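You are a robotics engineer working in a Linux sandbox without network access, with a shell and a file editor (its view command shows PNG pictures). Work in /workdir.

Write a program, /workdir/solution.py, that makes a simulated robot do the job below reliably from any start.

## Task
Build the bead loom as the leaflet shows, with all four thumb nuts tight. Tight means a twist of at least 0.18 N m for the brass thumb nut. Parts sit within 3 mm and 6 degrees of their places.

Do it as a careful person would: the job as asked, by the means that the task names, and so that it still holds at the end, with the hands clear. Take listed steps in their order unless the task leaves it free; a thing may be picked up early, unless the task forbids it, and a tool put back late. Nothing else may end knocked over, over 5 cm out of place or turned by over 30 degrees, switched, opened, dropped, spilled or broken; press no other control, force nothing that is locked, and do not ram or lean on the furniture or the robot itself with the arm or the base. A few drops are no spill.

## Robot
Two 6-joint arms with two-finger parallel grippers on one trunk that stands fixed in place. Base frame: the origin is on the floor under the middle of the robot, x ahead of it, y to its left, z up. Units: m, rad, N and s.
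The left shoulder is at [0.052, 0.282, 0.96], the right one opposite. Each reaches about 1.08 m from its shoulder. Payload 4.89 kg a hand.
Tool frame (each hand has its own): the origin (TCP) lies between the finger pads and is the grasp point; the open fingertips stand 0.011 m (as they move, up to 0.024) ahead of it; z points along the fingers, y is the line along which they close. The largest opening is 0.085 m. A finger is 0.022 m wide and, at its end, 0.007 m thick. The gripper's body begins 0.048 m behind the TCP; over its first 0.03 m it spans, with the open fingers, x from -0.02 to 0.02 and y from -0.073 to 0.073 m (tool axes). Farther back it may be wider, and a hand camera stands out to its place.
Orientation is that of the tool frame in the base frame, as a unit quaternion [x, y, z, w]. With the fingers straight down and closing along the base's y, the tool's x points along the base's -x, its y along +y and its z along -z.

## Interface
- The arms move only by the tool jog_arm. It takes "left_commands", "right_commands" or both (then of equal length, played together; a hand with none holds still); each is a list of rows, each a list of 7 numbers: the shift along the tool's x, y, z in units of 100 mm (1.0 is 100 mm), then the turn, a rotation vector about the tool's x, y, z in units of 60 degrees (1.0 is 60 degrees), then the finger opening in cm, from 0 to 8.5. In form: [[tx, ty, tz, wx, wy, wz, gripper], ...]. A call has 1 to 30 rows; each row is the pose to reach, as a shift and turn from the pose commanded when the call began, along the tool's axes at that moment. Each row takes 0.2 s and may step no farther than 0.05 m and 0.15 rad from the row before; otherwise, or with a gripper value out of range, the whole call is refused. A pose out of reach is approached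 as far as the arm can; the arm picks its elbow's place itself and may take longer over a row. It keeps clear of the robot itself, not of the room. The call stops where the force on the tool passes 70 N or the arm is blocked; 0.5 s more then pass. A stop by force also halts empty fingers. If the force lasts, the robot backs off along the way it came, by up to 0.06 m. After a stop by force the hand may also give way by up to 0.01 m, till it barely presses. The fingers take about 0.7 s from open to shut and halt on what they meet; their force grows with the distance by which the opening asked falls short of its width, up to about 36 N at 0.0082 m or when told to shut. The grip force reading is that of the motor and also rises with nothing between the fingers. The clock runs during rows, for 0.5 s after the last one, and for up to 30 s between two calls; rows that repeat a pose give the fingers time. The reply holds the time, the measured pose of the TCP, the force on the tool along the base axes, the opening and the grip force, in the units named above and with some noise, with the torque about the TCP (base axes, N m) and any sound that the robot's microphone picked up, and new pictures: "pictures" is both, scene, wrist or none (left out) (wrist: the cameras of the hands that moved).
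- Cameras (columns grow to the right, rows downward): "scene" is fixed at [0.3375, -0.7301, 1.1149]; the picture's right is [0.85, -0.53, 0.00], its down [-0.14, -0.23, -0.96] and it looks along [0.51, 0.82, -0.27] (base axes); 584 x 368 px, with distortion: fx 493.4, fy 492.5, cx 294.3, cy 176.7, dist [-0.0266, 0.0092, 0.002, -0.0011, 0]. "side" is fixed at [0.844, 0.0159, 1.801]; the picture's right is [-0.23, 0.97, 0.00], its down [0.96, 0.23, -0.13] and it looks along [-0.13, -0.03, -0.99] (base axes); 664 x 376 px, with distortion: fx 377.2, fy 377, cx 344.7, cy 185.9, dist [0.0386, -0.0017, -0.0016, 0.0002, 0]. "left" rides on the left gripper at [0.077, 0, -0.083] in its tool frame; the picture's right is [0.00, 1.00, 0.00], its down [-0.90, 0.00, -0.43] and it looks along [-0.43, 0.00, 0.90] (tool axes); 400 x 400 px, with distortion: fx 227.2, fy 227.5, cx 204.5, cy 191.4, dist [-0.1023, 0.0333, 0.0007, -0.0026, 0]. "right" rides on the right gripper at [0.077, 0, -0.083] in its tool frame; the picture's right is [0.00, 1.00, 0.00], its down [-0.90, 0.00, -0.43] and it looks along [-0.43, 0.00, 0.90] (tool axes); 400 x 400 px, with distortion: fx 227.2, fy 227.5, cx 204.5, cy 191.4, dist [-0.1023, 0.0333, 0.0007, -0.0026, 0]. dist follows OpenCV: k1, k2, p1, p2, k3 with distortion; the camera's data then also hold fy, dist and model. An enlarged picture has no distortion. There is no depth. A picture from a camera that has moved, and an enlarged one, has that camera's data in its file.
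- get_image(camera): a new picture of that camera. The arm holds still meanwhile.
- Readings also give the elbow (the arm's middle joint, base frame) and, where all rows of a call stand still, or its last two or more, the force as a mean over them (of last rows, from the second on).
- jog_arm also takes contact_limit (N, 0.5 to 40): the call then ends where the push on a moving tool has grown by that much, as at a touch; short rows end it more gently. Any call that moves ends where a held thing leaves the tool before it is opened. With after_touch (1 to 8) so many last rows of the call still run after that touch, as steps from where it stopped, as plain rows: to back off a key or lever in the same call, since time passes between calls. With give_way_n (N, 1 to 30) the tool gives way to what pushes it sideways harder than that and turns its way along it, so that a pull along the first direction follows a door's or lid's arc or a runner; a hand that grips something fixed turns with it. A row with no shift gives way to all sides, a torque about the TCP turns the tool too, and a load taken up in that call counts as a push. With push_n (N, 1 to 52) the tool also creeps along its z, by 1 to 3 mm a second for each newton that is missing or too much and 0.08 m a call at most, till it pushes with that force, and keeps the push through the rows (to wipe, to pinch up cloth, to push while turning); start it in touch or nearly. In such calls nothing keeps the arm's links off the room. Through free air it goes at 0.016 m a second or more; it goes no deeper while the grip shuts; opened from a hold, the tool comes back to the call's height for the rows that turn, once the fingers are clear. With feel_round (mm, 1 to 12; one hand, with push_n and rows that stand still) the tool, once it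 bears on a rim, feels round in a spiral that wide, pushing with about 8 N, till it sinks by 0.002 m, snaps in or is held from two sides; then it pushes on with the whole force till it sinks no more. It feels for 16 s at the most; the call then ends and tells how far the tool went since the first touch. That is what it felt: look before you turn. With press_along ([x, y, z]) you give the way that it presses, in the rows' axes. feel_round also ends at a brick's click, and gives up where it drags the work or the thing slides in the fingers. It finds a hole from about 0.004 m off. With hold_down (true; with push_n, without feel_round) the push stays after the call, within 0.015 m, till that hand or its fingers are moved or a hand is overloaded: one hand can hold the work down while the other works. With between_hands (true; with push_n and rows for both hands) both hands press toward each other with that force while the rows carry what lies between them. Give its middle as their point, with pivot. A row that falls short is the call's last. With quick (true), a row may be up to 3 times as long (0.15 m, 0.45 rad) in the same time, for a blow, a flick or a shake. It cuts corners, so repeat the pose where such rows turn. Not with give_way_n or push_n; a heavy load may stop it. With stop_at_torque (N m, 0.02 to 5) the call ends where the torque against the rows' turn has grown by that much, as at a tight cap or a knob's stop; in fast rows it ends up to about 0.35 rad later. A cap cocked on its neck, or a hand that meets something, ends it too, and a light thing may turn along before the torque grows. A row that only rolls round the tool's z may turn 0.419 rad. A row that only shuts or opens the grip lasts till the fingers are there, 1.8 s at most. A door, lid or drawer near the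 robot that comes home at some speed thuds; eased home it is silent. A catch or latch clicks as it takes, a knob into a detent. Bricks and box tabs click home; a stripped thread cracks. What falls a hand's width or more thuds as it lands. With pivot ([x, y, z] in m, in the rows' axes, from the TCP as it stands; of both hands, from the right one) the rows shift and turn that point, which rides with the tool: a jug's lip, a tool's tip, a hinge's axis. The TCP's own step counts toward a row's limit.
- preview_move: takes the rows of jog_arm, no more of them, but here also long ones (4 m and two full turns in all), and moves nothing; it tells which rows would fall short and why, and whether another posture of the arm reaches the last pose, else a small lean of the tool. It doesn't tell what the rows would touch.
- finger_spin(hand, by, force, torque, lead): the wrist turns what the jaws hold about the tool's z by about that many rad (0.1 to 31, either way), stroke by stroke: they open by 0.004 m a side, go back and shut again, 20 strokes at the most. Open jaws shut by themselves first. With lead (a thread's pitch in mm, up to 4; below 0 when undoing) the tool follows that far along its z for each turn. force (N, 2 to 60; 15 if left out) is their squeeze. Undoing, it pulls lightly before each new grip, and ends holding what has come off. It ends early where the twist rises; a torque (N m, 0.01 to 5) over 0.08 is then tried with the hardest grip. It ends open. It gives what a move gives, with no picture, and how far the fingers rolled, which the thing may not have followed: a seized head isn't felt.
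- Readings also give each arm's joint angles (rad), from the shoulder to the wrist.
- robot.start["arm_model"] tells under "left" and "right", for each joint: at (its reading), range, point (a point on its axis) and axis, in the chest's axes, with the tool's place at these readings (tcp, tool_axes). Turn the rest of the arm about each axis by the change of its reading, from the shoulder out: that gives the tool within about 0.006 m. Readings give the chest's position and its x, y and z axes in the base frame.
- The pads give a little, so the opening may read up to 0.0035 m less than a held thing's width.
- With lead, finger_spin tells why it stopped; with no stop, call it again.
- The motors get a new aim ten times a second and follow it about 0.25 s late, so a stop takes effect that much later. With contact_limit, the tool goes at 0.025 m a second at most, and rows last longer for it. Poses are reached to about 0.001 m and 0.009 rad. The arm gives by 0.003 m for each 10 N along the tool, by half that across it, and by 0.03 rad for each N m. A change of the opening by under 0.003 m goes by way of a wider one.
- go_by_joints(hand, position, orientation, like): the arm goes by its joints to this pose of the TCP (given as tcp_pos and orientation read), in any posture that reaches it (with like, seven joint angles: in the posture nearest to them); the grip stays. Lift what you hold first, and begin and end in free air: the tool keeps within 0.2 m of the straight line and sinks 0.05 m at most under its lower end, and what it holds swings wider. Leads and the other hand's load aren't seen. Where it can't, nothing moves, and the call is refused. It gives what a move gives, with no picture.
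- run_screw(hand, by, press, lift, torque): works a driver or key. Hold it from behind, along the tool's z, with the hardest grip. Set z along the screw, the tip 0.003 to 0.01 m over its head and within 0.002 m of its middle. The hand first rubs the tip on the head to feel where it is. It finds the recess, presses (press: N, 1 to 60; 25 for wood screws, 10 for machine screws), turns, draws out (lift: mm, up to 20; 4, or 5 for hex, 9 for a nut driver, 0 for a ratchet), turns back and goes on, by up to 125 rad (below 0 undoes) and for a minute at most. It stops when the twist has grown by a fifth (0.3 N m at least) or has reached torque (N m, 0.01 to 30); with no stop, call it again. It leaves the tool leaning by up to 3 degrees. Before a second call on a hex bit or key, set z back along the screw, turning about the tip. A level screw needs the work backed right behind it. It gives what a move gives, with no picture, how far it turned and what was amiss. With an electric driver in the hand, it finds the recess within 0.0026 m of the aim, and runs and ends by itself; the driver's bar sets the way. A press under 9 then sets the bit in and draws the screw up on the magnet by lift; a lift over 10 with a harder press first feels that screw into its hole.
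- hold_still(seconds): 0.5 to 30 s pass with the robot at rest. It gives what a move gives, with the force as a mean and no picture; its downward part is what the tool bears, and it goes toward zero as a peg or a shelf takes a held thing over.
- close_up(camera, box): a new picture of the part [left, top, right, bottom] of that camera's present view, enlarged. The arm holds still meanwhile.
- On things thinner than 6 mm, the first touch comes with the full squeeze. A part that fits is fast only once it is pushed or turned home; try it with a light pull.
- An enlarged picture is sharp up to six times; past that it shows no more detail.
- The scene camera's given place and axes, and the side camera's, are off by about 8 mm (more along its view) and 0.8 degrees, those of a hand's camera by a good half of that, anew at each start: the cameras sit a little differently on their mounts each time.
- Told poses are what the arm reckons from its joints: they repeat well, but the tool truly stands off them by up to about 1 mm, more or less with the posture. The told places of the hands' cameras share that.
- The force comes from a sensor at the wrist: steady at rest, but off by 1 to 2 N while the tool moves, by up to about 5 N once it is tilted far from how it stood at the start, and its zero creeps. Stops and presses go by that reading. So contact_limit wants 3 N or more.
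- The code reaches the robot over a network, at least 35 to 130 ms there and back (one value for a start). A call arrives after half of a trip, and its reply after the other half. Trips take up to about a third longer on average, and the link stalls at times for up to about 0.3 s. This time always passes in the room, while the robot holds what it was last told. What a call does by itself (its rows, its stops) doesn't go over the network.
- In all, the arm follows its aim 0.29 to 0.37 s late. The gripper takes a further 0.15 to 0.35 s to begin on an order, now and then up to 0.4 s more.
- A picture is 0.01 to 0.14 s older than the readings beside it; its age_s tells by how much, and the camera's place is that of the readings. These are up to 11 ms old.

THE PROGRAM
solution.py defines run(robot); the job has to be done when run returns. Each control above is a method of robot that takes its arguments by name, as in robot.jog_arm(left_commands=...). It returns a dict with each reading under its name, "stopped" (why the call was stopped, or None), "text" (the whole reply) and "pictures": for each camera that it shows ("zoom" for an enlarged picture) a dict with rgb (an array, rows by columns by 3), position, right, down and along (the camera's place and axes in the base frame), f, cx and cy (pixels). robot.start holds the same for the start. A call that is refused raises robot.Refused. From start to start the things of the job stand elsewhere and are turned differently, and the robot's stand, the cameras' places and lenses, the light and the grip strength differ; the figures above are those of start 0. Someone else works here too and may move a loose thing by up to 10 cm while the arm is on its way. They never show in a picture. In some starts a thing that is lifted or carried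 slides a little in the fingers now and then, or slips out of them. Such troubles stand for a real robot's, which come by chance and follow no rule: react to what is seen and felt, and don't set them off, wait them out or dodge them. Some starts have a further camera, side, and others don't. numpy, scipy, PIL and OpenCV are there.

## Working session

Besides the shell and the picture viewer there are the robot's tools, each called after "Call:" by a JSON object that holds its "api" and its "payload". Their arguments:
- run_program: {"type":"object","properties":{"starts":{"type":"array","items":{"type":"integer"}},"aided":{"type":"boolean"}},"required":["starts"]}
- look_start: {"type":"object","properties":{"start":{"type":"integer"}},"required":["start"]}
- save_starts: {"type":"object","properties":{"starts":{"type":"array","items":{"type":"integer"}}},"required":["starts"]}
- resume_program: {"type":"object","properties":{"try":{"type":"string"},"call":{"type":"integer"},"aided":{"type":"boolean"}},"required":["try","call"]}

Start 0 reads:
t: 0.0
left_tcp_pos: [0.5865, 0.2534, 1.023]
left_orientation: [0.0, 1.0, 0.0, 0.0]
left_contact_force: [0.0, 0.0, 0.0]
left_torque: [0.0, 0.0, 0.0]
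left_grip_width: 0.085
left_grip_force: 0.1
left_joint angles: [0.061, 0.145, 0.0, 1.726, 1.871, 1.571, 0.061]
left_elbow: [0.121, 0.409, 1.3811]
right_tcp_pos: [0.5117, -0.3081, 1.0912]
right_orientation: [-0.001, 1.0, 0.0, -0.001]
right_contact_force: [0.0, 0.0, 0.0]
right_torque: [0.0, 0.0, 0.0]
right_grip_width: 0.085
right_grip_force: 0.1
right_joint angles: [-0.049, -0.101, 0.0, 1.799, 1.696, 1.571, -0.051]
right_elbow: [0.0169, -0.4109, 1.3829]
chest position: [-0.0, 0.0001, 0.9603]
chest axes: [[1.0, 0.0, 0.0], [0.0, 1.0, 0.0], [0.0, 0.0, 1.0]]
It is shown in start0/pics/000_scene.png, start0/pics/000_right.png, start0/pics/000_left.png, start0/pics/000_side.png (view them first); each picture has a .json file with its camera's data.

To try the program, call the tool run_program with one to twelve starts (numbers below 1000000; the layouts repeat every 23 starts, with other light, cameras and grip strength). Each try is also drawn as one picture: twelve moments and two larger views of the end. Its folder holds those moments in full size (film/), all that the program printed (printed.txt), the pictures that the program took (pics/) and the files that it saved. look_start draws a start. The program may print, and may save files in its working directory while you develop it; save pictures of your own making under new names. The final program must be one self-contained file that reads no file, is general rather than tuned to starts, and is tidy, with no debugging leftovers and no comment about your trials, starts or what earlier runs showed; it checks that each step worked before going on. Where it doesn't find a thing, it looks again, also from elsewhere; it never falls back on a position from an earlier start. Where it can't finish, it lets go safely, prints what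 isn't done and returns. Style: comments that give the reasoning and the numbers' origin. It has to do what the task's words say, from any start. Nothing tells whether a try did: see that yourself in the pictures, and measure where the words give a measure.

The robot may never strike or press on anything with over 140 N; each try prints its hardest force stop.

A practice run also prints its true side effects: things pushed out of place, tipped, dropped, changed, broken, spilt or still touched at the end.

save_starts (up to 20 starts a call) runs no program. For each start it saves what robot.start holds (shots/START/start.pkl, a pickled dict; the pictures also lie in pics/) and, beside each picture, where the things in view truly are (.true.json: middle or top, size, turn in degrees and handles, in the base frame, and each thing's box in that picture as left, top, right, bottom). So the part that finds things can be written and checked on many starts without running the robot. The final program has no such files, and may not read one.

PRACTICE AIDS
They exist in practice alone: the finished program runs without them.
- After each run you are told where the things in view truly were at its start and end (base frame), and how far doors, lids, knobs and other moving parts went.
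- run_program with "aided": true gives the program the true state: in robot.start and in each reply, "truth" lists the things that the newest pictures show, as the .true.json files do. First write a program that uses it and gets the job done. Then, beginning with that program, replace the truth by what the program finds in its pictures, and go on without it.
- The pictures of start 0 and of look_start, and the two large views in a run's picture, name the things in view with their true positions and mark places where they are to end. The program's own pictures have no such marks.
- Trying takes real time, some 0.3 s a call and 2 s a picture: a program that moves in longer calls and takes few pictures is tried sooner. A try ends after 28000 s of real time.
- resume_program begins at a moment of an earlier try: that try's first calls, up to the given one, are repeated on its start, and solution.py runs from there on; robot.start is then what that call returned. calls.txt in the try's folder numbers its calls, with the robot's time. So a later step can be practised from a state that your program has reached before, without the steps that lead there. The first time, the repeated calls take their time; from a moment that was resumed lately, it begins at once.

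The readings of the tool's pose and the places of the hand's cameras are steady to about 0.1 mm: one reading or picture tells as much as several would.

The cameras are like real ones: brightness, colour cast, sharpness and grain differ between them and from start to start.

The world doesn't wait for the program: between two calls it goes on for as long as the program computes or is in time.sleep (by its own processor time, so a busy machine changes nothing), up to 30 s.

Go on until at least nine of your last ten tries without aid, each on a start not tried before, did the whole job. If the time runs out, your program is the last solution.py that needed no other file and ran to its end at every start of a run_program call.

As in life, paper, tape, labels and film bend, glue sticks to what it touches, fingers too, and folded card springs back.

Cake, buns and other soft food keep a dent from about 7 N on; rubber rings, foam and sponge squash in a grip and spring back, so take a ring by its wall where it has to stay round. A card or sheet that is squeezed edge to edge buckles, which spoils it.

```bash
cd /workdir; ls -laR . | head -100; cat start0/pics/*.json | head -300; nproc; free -g; python3 -V
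```

```text
.:
total 16
drwxr-xr-x  4 agent agent 4096 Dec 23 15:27 .
drwxr-xr-x 22 root  root  4096 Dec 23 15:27 ..
drwxr-xr-x  2 agent agent 4096 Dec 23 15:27 pics
drwxr-xr-x  3 agent agent 4096 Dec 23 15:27 start0

./pics:
total 8
drwxr-xr-x 2 agent agent 4096 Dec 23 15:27 .
drwxr-xr-x 4 agent agent 4096 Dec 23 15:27 ..

./start0:
total 12
drwxr-xr-x 3 agent agent 4096 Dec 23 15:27 .
drwxr-xr-x 4 agent agent 4096 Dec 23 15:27 ..
drwxr-xr-x 2 agent agent 4096 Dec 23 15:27 pics

./start0/pics:
total 1124
drwxr-xr-x 2 agent agent   4096 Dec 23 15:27 .
drwxr-xr-x 3 agent agent   4096 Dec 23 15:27 ..
-rw-r--r-- 1 agent agent    273 Jan  1  1970 000_left.json
-rw-r--r-- 1 agent agent 215996 Jan  1  1970 000_left.png
-rw-r--r-- 1 agent agent    275 Jan  1  1970 000_right.json
-rw-r--r-- 1 agent agent 224594 Jan  1  1970 000_right.png
-rw-r--r-- 1 agent agent    276 Jan  1  1970 000_scene.json
-rw-r--r-- 1 agent agent 295568 Jan  1  1970 000_scene.png
-rw-r--r-- 1 agent agent    274 Jan  1  1970 000_side.json
-rw-r--r-- 1 agent agent 384470 Jan  1  1970 000_side.png
{"position": [0.5095, 0.253, 1.1057], "right": [0.0003, 1.0, 0.0014], "down": [0.9031, -0.0009, 0.4295], "along": [0.4295, 0.0011, -0.9031], "f": 227.2, "cx": 204.5, "cy": 191.4, "fy": 227.5, "dist": [-0.1023, 0.0333, 0.0007, -0.0026, 0], "model": "radial", "age_s": 0.037}{"position": [0.4363, -0.3085, 1.1746], "right": [-0.0011, 1.0, 0.0019], "down": [0.9035, 0.0002, 0.4286], "along": [0.4286, 0.0021, -0.9035], "f": 227.2, "cx": 204.5, "cy": 191.4, "fy": 227.5, "dist": [-0.1023, 0.0333, 0.0007, -0.0026, 0], "model": "radial", "age_s": 0.037}{"position": [0.3375, -0.7301, 1.1149], "right": [0.8507, -0.5256, 0.0], "down": [-0.1434, -0.232, -0.9621], "along": [0.5057, 0.8185, -0.2728], "f": 493.4, "cx": 294.3, "cy":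 176.7, "fy": 492.5, "dist": [-0.0266, 0.0092, 0.002, -0.0011, 0], "model": "radial", "age_s": 0.024}{"position": [0.844, 0.0159, 1.801], "right": [-0.2298, 0.9732, 0.0], "down": [0.9643, 0.2277, -0.1348], "along": [-0.1312, -0.031, -0.9909], "f": 377.2, "cx": 344.7, "cy": 185.9, "fy": 377.0, "dist": [0.0386, -0.0017, -0.0016, 0.0002, 0], "model": "radial", "age_s": 0.023}2
               total        used        free      shared  buff/cache   available
Mem:               3           0           3           0           0           3
Swap:              0           0           0
Python 3.13.15
```

View /workdir/start0/pics/000_scene.png

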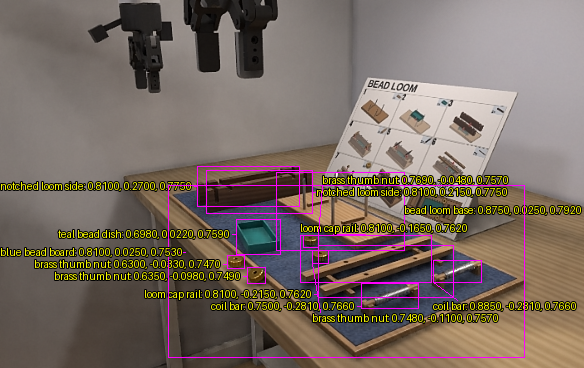

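View /workdir/start0/pics/000_right.png

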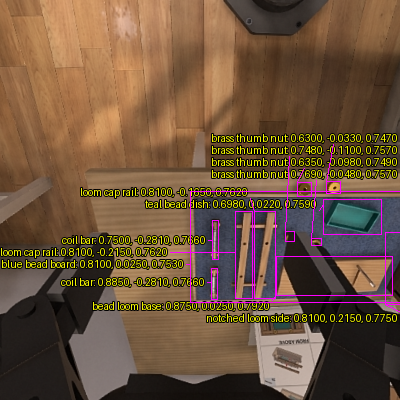

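View /workdir/start0/pics/000_left.png

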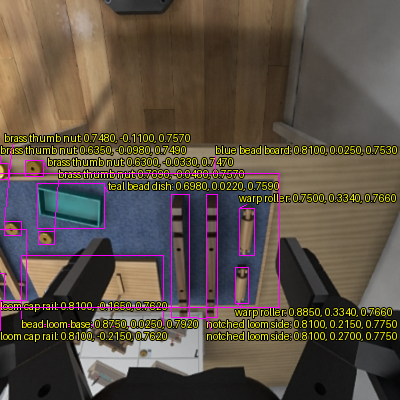

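View /workdir/start0/pics/000_side.png

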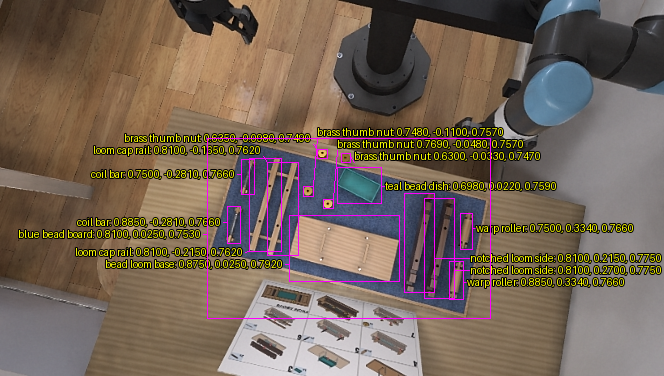

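Call:
{"api": "save_starts", "payload": {"starts": [0,1,2,3,4,5,6,7,8,9,10,11,12,13,14,15,16,17,18,19]}}

```text
shots/0: start.pkl, pics/000_scene.true.json, pics/000_right.true.json, pics/000_left.true.json, pics/000_side.true.json
shots/1: start.pkl, pics/000_scene.true.json, pics/000_right.true.json, pics/000_left.true.json, pics/000_side.true.json
shots/2: start.pkl, pics/000_scene.true.json, pics/000_right.true.json, pics/000_left.true.json, pics/000_side.true.json
shots/3: start.pkl, pics/000_scene.true.json, pics/000_right.true.json, pics/000_left.true.json, pics/000_side.true.json
shots/4: start.pkl, pics/000_scene.true.json, pics/000_right.true.json, pics/000_left.true.json, pics/000_side.true.json
shots/5: start.pkl, pics/000_scene.true.json, pics/000_right.true.json, pics/000_left.true.json, pics/000_side.true.json
shots/6: start.pkl, pics/000_scene.true.json, pics/000_right.true.json, pics/000_left.true.json, pics/000_side.true.json
shots/7: start.pkl, pics/000_scene.true.json, pics/000_right.true.json, pics/000_left.true.json, pics/000_side.true.json
shots/8: start.pkl, pics/000_scene.true.json, pics/000_right.true.json, pics/000_left.true.json, pics/000_side.true.json
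shots/9: start.pkl, pics/000_scene.true.json, pics/000_right.true.json, pics/000_left.true.json, pics/000_side.true.json
shots/10: start.pkl, pics/000_scene.true.json, pics/000_right.true.json, pics/000_left.true.json, pics/000_side.true.json
shots/11: start.pkl, pics/000_scene.true.json, pics/000_right.true.json, pics/000_left.true.json, pics/000_side.true.json
shots/12: start.pkl, pics/000_scene.true.json, pics/000_right.true.json, pics/000_left.true.json, pics/000_side.true.json
shots/13: start.pkl, pics/000_scene.true.json, pics/000_right.true.json, pics/000_left.true.json, pics/000_side.true.json
shots/14: start.pkl, pics/000_scene.true.json, pics/000_right.true.json, pics/000_left.true.json, pics/000_side.true.json
shots/15: start.pkl, pics/000_scene.true.json, pics/000_right.true.json, pics/000_left.true.json, pics/000_side.true.json
shots/16: start.pkl, pics/000_scene.true.json, pics/000_right.true.json, pics/000_left.true.json, pics/000_side.true.json
shots/17: start.pkl, pics/000_scene.true.json, pics/000_right.true.json, pics/000_left.true.json, pics/000_side.true.json
shots/18: start.pkl, pics/000_scene.true.json, pics/000_right.true.json, pics/000_left.true.json, pics/000_side.true.json
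shots/19: start.pkl, pics/000_scene.true.json, pics/000_right.true.json, pics/000_left.true.json, pics/000_side.true.json
```

```bash
cd /workdir; cat > solution.py <<'EOF'
import numpy as np
from PIL import Image
def run(robot):
    print({k:v for k,v in robot.start.items() if k!='pictures'})
    r=robot.close_up(camera='scene', box=[320,70,530,250])
    print(r['text'])
    print({k:(v if k!='rgb' else v.shape) for k,v in r['pictures']['zoom'].items()})
    for b in ([350,75,440,150],[420,80,520,160],[330,130,430,210],[400,140,500,240]):
        r=robot.close_up(camera='scene', box=b)
    r=robot.close_up(camera='side', box=[210,270,430,376])
    r=robot.close_up(camera='side', box=[200,130,500,320])
    r=robot.close_up(camera='scene', box=[170,150,350,290])
    r=robot.close_up(camera='scene', box=[290,220,490,340])
EOF
```

```text
(no output)
```

Call:
{"api": "run_program", "payload": {"starts": [0], "aided": true}}

```text
start 0: the program ran to its end; ended at 1 s after 9 calls; force stops 0; side effects: none; picture: runs/002_start0/film.png
truly, at the start (base frame, m): bead loom base middle [0.875, 0.025, 0.792], turned -90.0 degrees; teal bead dish middle [0.698, 0.022, 0.759], turned 77.0 degrees; notched loom side middle [0.81, 0.215, 0.775], turned 0.0 degrees; loom cap rail middle [0.81, -0.165, 0.762], turned 0.0 degrees; warp roller middle [0.885, 0.334, 0.766], turned -90.0 degrees; coil bar middle [0.885, -0.281, 0.766], turned -90.0 degrees; notched loom side middle [0.81, 0.27, 0.775], turned 0.0 degrees; loom cap rail middle [0.81, -0.215, 0.762], turned 0.0 degrees; warp roller middle [0.75, 0.334, 0.766], turned -90.0 degrees; coil bar middle [0.75, -0.281, 0.766], turned -90.0 degrees; brass thumb nut middle [0.769, -0.048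, 0.757], turned -61.0 degrees; brass thumb nut middle [0.635, -0.098, 0.749], turned -35.0 degrees; brass thumb nut middle [0.748, -0.11, 0.757], turned 47.0 degrees; brass thumb nut middle [0.63, -0.033, 0.747], turned 70.0 degrees; blue bead board middle [0.81, 0.025, 0.753], turned -90.0 degrees
truly, at the end (base frame, m): bead loom base middle [0.875, 0.025, 0.792], turned -90.0 degrees; teal bead dish middle [0.698, 0.022, 0.759], turned 77.0 degrees; notched loom side middle [0.81, 0.215, 0.775], turned 0.0 degrees; loom cap rail middle [0.81, -0.165, 0.762], turned 0.0 degrees; warp roller middle [0.885, 0.334, 0.766], turned -90.0 degrees; coil bar middle [0.885, -0.281, 0.766], turned -90.0 degrees; notched loom side middle [0.81, 0.27, 0.775], turned 0.0 degrees; loom cap rail middle [0.81, -0.215, 0.762], turned 0.0 degrees; warp roller middle [0.75, 0.334, 0.766], turned -90.0 degrees; coil bar middle [0.75, -0.281, 0.766], turned -90.0 degrees; brass thumb nut middle [0.769, -0.048, 0.757], turned -61.0 degrees; brass thumb nut middle [0.635, -0.098, 0.749], turned -35.0 degrees; brass thumb nut middle [0.748, -0.11, 0.757], turned 47.0 degrees; brass thumb nut middle [0.63, -0.033, 0.747], turned 70.0 degrees; blue bead board middle [0.81, 0.025, 0.753], turned -90.0 degrees
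0.026, 0.026, 0.014], 'yaw': -61.0, 'tilt': 0, 'foot_top_z': [0.75, 0.764]}, {'name': 'brass thumb nut', 'centre': [0.635, -0.098, 0.749], 'size': [0.026, 0.026, 0.014], 'yaw': -35.0, 'tilt': 22, 'foot_top_z': [0.736, 0.763]}, {'name': 'brass thumb nut', 'centre': [0.748, -0.11, 0.757], 'size': [0.026, 0.026, 0.014], 'yaw': 47.0, 'tilt': 0, 'foot_top_z': [0.75, 0.764]}, {'name': 'brass thumb nut', 'centre': [0.63, -0.033, 0.747], 'size': [0.026, 0.026, 0.014], 'yaw': 70.0, 'tilt': 0, 'foot_top_z': [0.74, 0.754]}, {'name': 'blue bead board', 'centre': [0.81, 0.025, 0.753], 'size': [0.72, 0.33, 0.027], 'yaw': -90.0, 'tilt': 0, 'foot_top_z': [0.74, 0.767]}], 'arm_model': {'left': {'at': [0.06144, 0.14486, 0.0, 1.72543, 1.87029, 1.57062, 0.06109], 'range': [[-2.96706, 2.96706], [-1.65806, 1.95477], [0.0, 0.0], [0.03491, 2.86234], [-1.15192, 4.76475], [-2.96706, 2.96706], [-3.05433, 3.05433]], 'point': [[0.06, 0.42, 0.0], [0.0515, 0.2823, 0.0], [0.0515, 0.2823, 0.0], [0.1208, 0.4092, 0.4205], [0.4947, 0.3862, 0.3049], [0.4869, 0.2595, 0.3049], [0.5867, 0.2533, 0.2049]], 'axis': [[0.0, 0.0, -1.0], [0.0614, 0.9981, 0.0], [0.0, 0.0, 0.0], [0.0614, 0.9981, 0.0], [-0.0614, -0.9981, 0.0], [0.9981, -0.0614, 0.0001], [-0.0001, 0.0001, 1.0]], 'slides': [False, False, False, False, False, False, False], 'tcp': [0.5867, 0.2533, 0.0629], 'tool_axes': [[-1.0, 0.0003, -0.0001], [0.0003, 1.0, -0.0001], [0.0001, -0.0001, -1.0]]}, 'right': {'at': [-0.04904, -0.1014, 0.0, 1.79874, 1.69646, 1.57062, -0.05009], 'range': [[-2.96706, 2.96706], [-1.65806, 1.95477], [0.0, 0.0], [0.03491, 2.86234], [-1.15192, 4.76475], [-2.96706, 2.96706], [-3.05433, 3.05433]], 'point': [[0.06, -0.42, 0.0], [0.0668, -0.2822, 0.0], [0.0668, -0.2822, 0.0], [0.0174, -0.4109, 0.4228], [0.4058, -0.43, 0.3733], [0.412, -0.3031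, 0.3733], [0.5118, -0.308, 0.2732]], 'axis': [[0.0, 0.0, 1.0], [0.0491, 0.9988, 0.0], [0.0, 0.0, 0.0], [0.0491, 0.9988, 0.0], [-0.0491, -0.9988, 0.0], [-0.9988, 0.0491, 0.0009], [-0.0009, 0.0003, -1.0]], 'slides': [False, False, False, False, False, False, False], 'tcp': [0.5117, -0.308, 0.1312], 'tool_axes': [[-1.0, -0.0011, 0.0009], [-0.0011, 1.0, 0.0003], [-0.0009, 0.0003, -1.0]]}}}
2.05 times; it has an f, cx and cy of its own
{'position': array([ 0.3375, -0.7301,  1.1149]), 'right': array([ 0.8507, -0.5256,  0.    ]), 'down': array([-0.1434, -0.232 , -0.9621]), 'along': array([ 0.5057,  0.8185, -0.2728]), 'f': 1010.5, 'cx': 21.9, 'cy': 221.3, 'age_s': 0.038, 'rgb': (372, 584, 3)}
```

```bash
cd /workdir; ls -R runs shots/0 pics; cat runs/002_start0/printed.txt | head -c 5000; cat runs/002_start0/calls.txt; cat shots/0/pics/000_side.true.json
```

```text
pics:

runs:
002_start0

runs/002_start0:
calls.txt
film
film.png
pics
printed.txt
solution.py

runs/002_start0/film:
00_0s.png
01_0s.png
02_0s.png
03_0s.png
04_0s.png
05_0s.png
06_1s.png
07_1s.png
08_1s.png
09_1s.png
10_1s.png
11_1s.png

runs/002_start0/pics:
000_left.json
000_left.png
000_right.json
000_right.png
000_scene.json
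000_scene.png
000_side.json
000_side.png
001_zoom.json
001_zoom.png
002_zoom.json
002_zoom.png
003_zoom.json
003_zoom.png
004_zoom.json
004_zoom.png
005_zoom.json
005_zoom.png
006_zoom.json
006_zoom.png
007_zoom.json
007_zoom.png
008_zoom.json
008_zoom.png
009_zoom.json
009_zoom.png

shots/0:
pics
start.pkl

shots/0/pics:
000_left.json
000_left.png
000_left.true.json
000_right.json
000_right.png
000_right.true.json
000_scene.json
000_scene.png
000_scene.true.json
000_side.json
000_side.png
000_side.true.json
{'stopped': None, 'text': 't: 0.0\nleft_tcp_pos: [0.5865, 0.2534, 1.023]\nleft_orientation: [0.0, 1.0, 0.0, 0.0]\nleft_contact_force: [0.0, 0.0, 0.0]\nleft_torque: [0.0, 0.0, 0.0]\nleft_grip_width: 0.085\nleft_grip_force: 0.1\nleft_joint angles: [0.061, 0.145, 0.0, 1.726, 1.871, 1.571, 0.061]\nleft_elbow: [0.121, 0.409, 1.3811]\nright_tcp_pos: [0.5117, -0.3081, 1.0912]\nright_orientation: [-0.001, 1.0, 0.0, -0.001]\nright_contact_force: [0.0, 0.0, 0.0]\nright_torque: [0.0, 0.0, 0.0]\nright_grip_width: 0.085\nright_grip_force: 0.1\nright_joint angles: [-0.049, -0.101, 0.0, 1.799, 1.696, 1.571, -0.051]\nright_elbow: [0.0169, -0.4109, 1.3829]\nchest position: [-0.0, 0.0001, 0.9603]\nchest axes: [[1.0, 0.0, 0.0], [0.0, 1.0, 0.0], [0.0, 0.0, 1.0]]', 't': 0.0, 'left_tcp_pos': [0.5865, 0.2534, 1.023], 'left_orientation': [0.0, 1.0, 0.0, 0.0], 'left_contact_force': [0.0, 0.0, 0.0], 'left_torque': [0.0, 0.0, 0.0], 'left_grip_width': 0.085, 'left_grip_force': 0.1, 'left_joint angles': [0.061, 0.145, 0.0, 1.726, 1.871, 1.571, 0.061], 'left_elbow': [0.121, 0.409, 1.3811], 'right_tcp_pos': [0.5117, -0.3081, 1.0912], 'right_orientation': [-0.001, 1.0, 0.0, -0.001], 'right_contact_force': [0.0, 0.0, 0.0], 'right_torque': [0.0, 0.0, 0.0], 'right_grip_width': 0.085, 'right_grip_force':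 0.1, 'right_joint angles': [-0.049, -0.101, 0.0, 1.799, 1.696, 1.571, -0.051], 'right_elbow': [0.0169, -0.4109, 1.3829], 'chest position': [-0.0, 0.0001, 0.9603], 'chest axes': [[1.0, 0.0, 0.0], [0.0, 1.0, 0.0], [0.0, 0.0, 1.0]], 'truth': [{'name': 'bead loom base', 'centre': [0.875, 0.025, 0.792], 'size': [0.28, 0.114, 0.083], 'yaw': -90.0, 'tilt': 0, 'foot_top_z': [0.75, 0.833]}, {'name': 'teal bead dish', 'centre': [0.698, 0.022, 0.759], 'size': [0.11, 0.056, 0.018], 'yaw': 77.0, 'tilt': 0, 'foot_top_z': [0.75, 0.768]}, {'name': 'notched loom side', 'centre': [0.81, 0.215, 0.775], 'size': [0.26, 0.016, 0.05], 'yaw': 0.0, 'tilt': 0, 'foot_top_z': [0.75, 0.8]}, {'name': 'loom cap rail', 'centre': [0.81, -0.165, 0.762], 'size': [0.26, 0.016, 0.009], 'yaw': 0.0, 'tilt': 0, 'foot_top_z': [0.758, 0.767]}, {'name': 'warp roller', 'centre': [0.885, 0.334, 0.766], 'size': [0.022, 0.1, 0.022], 'yaw': -90.0, 'tilt': 15, 'foot_top_z': [0.752, 0.779]}, {'name': 'coil bar', 'centre': [0.885, -0.281, 0.766], 'size': [0.013, 0.1, 0.013], 'yaw': -90.0, 'tilt': 15, 'foot_top_z': [0.758, 0.774]}, {'name': 'notched loom side', 'centre': [0.81, 0.27, 0.775], 'size': [0.26, 0.016, 0.05], 'yaw': 0.0, 'tilt': 0, 'foot_top_z': [0.75, 0.8]}, {'name': 'loom cap rail', 'centre': [0.81, -0.215, 0.762], 'size': [0.26, 0.016, 0.009], 'yaw': 0.0, 'tilt': 0, 'foot_top_z': [0.758, 0.767]}, {'name': 'warp roller', 'centre': [0.75, 0.334, 0.766], 'size': [0.022, 0.1, 0.022], 'yaw': -90.0, 'tilt': 15, 'foot_top_z': [0.752, 0.779]}, {'name': 'coil bar', 'centre': [0.75, -0.281, 0.766], 'size': [0.013, 0.1, 0.013], 'yaw': -90.0, 'tilt': 15, 'foot_top_z': [0.758, 0.774]}, {'name': 'brass thumb nut', 'centre': [0.769, -0.048, 0.757], 'size': [0.026, 0.026, 0.014], 'yaw': -61.0, 'tilt': 0, 'foot_top_z': [0.75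, 0.764]}, {'name': 'brass thumb nut', 'centre': [0.635, -0.098, 0.749], 'size': [0.026, 0.026, 0.014], 'yaw': -35.0, 'tilt': 22, 'foot_top_z': [0.736, 0.763]}, {'name': 'brass thumb nut', 'centre': [0.748, -0.11, 0.757], 'size': [0.026, 0.026, 0.014], 'yaw': 47.0, 'tilt': 0, 'foot_top_z': [0.75, 0.764]}, {'name': 'brass thumb nut', 'centre': [0.63, -0.033, 0.747], 'size': [0.026, 0.026, 0.014], 'yaw': 70.0, 'tilt': 0, 'foot_top_z': [0.74, 0.754]}, {'name': 'blue bead board', 'centre': [0.81, 0.025, 0.753], 'size': [0.72, 0.33, 0.027], 'yaw': -90.0, 'tilt': 0, 'foot_top_z': [0.74, 0.767]}], 'arm_model': {'left': {'at': [0.06144, 0.14486, 0.0, 1.72543, 1.87029, 1.57062, 0.06109], 'range': [[-2.96706, 2.96706], [-1.65806, 1.95477], [0.0, 0.0], [0.03491, 2.86234], [-1.15192, 4.76475], [-2.96706, 2.96706], [-3.05433, 3.05433]], 'point': [[0.06, 0.42, 0.0], [0.0515, 0.2823, 0.0], [0.0515, 0.2823, 0.0], [0.1208, 0.4092, 0.4205], [0.4947, 0.3862, 0.3049], [0.4869, 0.2595, 0.3049], [0.5867, 0.2533, 0.2049]], 'axis': [[0.0, 0.0, -1.0], [0.0614, 0.9981, 0.0], [0.0, 0.0, 0.0], [0.0614, 0.9981, 0.0], [-0.0614, -0.9981, 0.0], [0.9981, -0.0614, 0.0001], [-0.0001, 0.0001, 1.0]], 'slides': [False, False, False, False, False, False, False], 'tcp': [0.5867, 0.2533, 0.0629], 'tool_axes': [[-1.0, 0.0003, -0.0001], [0.0003, 1.0, -0.0001], [0.0001, -0.0001, -1.0]]}, 'right': {'at': [-0.04904, -0.1014, 0.0, 1.79874, 1.69646, 1.57062, -0.05009], 'range': [[-2.96706, 2.96706], [-1.65806, 1.95477], [0.0, 0.0], [0.03491, 2.86234], [-1.15192, 4.76475], [-2.96706, 2.96706], [-3.05433, 3.05433]], 'point': [[0.06, -0.42, 0.0], [0.0668, -0.2822, 0.0], [0.0668, -0.2822, 0.0], [0.0174, -0.4109, 0.4228], [0.4058, -0.43, 0.3733], [0.412, -0.3031, 0.3733], [0.5118, -0.308, 0.2732]], 'axis': [[0.0, 0.0, 1.0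], [0.0491, 0.9988, 0.0], [0.0, 0.0, 0.0], [0.0491, 0.9988, 0.0], [-0.0491, -0.9988, 0.0], [-0.9988, 0.0491, 1 0.1 s close_up
2 0.3 s close_up
3 0.4 s close_up
4 0.5 s close_up
5 0.7 s close_up
6 0.8 s close_up
7 0.9 s close_up
8 1.1 s close_up
9 1.2 s close_up
{"time_s": 0.0, "things": [{"name": "bead loom base", "centre": [0.875, 0.025, 0.792], "size": [0.28, 0.114, 0.083], "yaw": -90.0, "tilt": 0, "foot_top_z": [0.75, 0.833], "box": [289, 215, 399, 281]}, {"name": "teal bead dish", "centre": [0.698, 0.022, 0.759], "size": [0.11, 0.056, 0.018], "yaw": 77.0, "tilt": 0, "foot_top_z": [0.75, 0.768], "box": [337, 167, 381, 203]}, {"name": "notched loom side", "centre": [0.81, 0.215, 0.775], "size": [0.26, 0.016, 0.05], "yaw": 0.0, "tilt": 0, "foot_top_z": [0.75, 0.8], "box": [404, 193, 434, 292]}, {"name": "loom cap rail", "centre": [0.81, -0.165, 0.762], "size": [0.26, 0.016, 0.009], "yaw": 0.0, "tilt": 0, "foot_top_z": [0.758, 0.767], "box": [267, 162, 298, 255]}, {"name": "warp roller", "centre": [0.885, 0.334, 0.766], "size": [0.022, 0.1, 0.022], "yaw": -90.0, "tilt": 15, "foot_top_z": [0.752, 0.779], "box": [449, 261, 463, 299]}, {"name": "coil bar", "centre": [0.885, -0.281, 0.766], "size": [0.013, 0.1, 0.013], "yaw": -90.0, "tilt": 15, "foot_top_z": [0.758, 0.774], "box": [227, 206, 240, 243]}, {"name": "notched loom side", "centre": [0.81, 0.27, 0.775], "size": [0.26, 0.016, 0.05], "yaw": 0.0, "tilt": 0, "foot_top_z": [0.75, 0.8], "box": [424, 198, 454, 298]}, {"name": "loom cap rail", "centre": [0.81, -0.215, 0.762], "size": [0.26, 0.016, 0.009], "yaw": 0.0, "tilt": 0, "foot_top_z": [0.758, 0.767], "box": [249, 158, 281, 251]}, {"name": "warp roller", "centre": [0.75, 0.334, 0.766], "size": [0.022, 0.1, 0.022], "yaw": -90.0, "tilt": 15, "foot_top_z": [0.752, 0.779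], "box": [460, 213, 472, 249]}, {"name": "coil bar", "centre": [0.75, -0.281, 0.766], "size": [0.013, 0.1, 0.013], "yaw": -90.0, "tilt": 15, "foot_top_z": [0.758, 0.774], "box": [241, 159, 254, 194]}, {"name": "brass thumb nut", "centre": [0.769, -0.048, 0.757], "size": [0.026, 0.026, 0.014], "yaw": -61.0, "tilt": 0, "foot_top_z": [0.75, 0.764], "box": [323, 199, 333, 208]}, {"name": "brass thumb nut", "centre": [0.635, -0.098, 0.749], "size": [0.026, 0.026, 0.014], "yaw": -35.0, "tilt": 22, "foot_top_z": [0.736, 0.763], "box": [317, 149, 327, 158]}, {"name": "brass thumb nut", "centre": [0.748, -0.11, 0.757], "size": [0.026, 0.026, 0.014], "yaw": 47.0, "tilt": 0, "foot_top_z": [0.75, 0.764], "box": [303, 186, 313, 196]}, {"name": "brass thumb nut", "centre": [0.63, -0.033, 0.747], "size": [0.026, 0.026, 0.014], "yaw": 70.0, "tilt": 0, "foot_top_z": [0.74, 0.754], "box": [341, 153, 350, 162]}, {"name": "blue bead board", "centre": [0.81, 0.025, 0.753], "size": [0.72, 0.33, 0.027], "yaw": -90.0, "tilt": 0, "foot_top_z": [0.74, 0.767], "box": [207, 138, 490, 318]}]}
```

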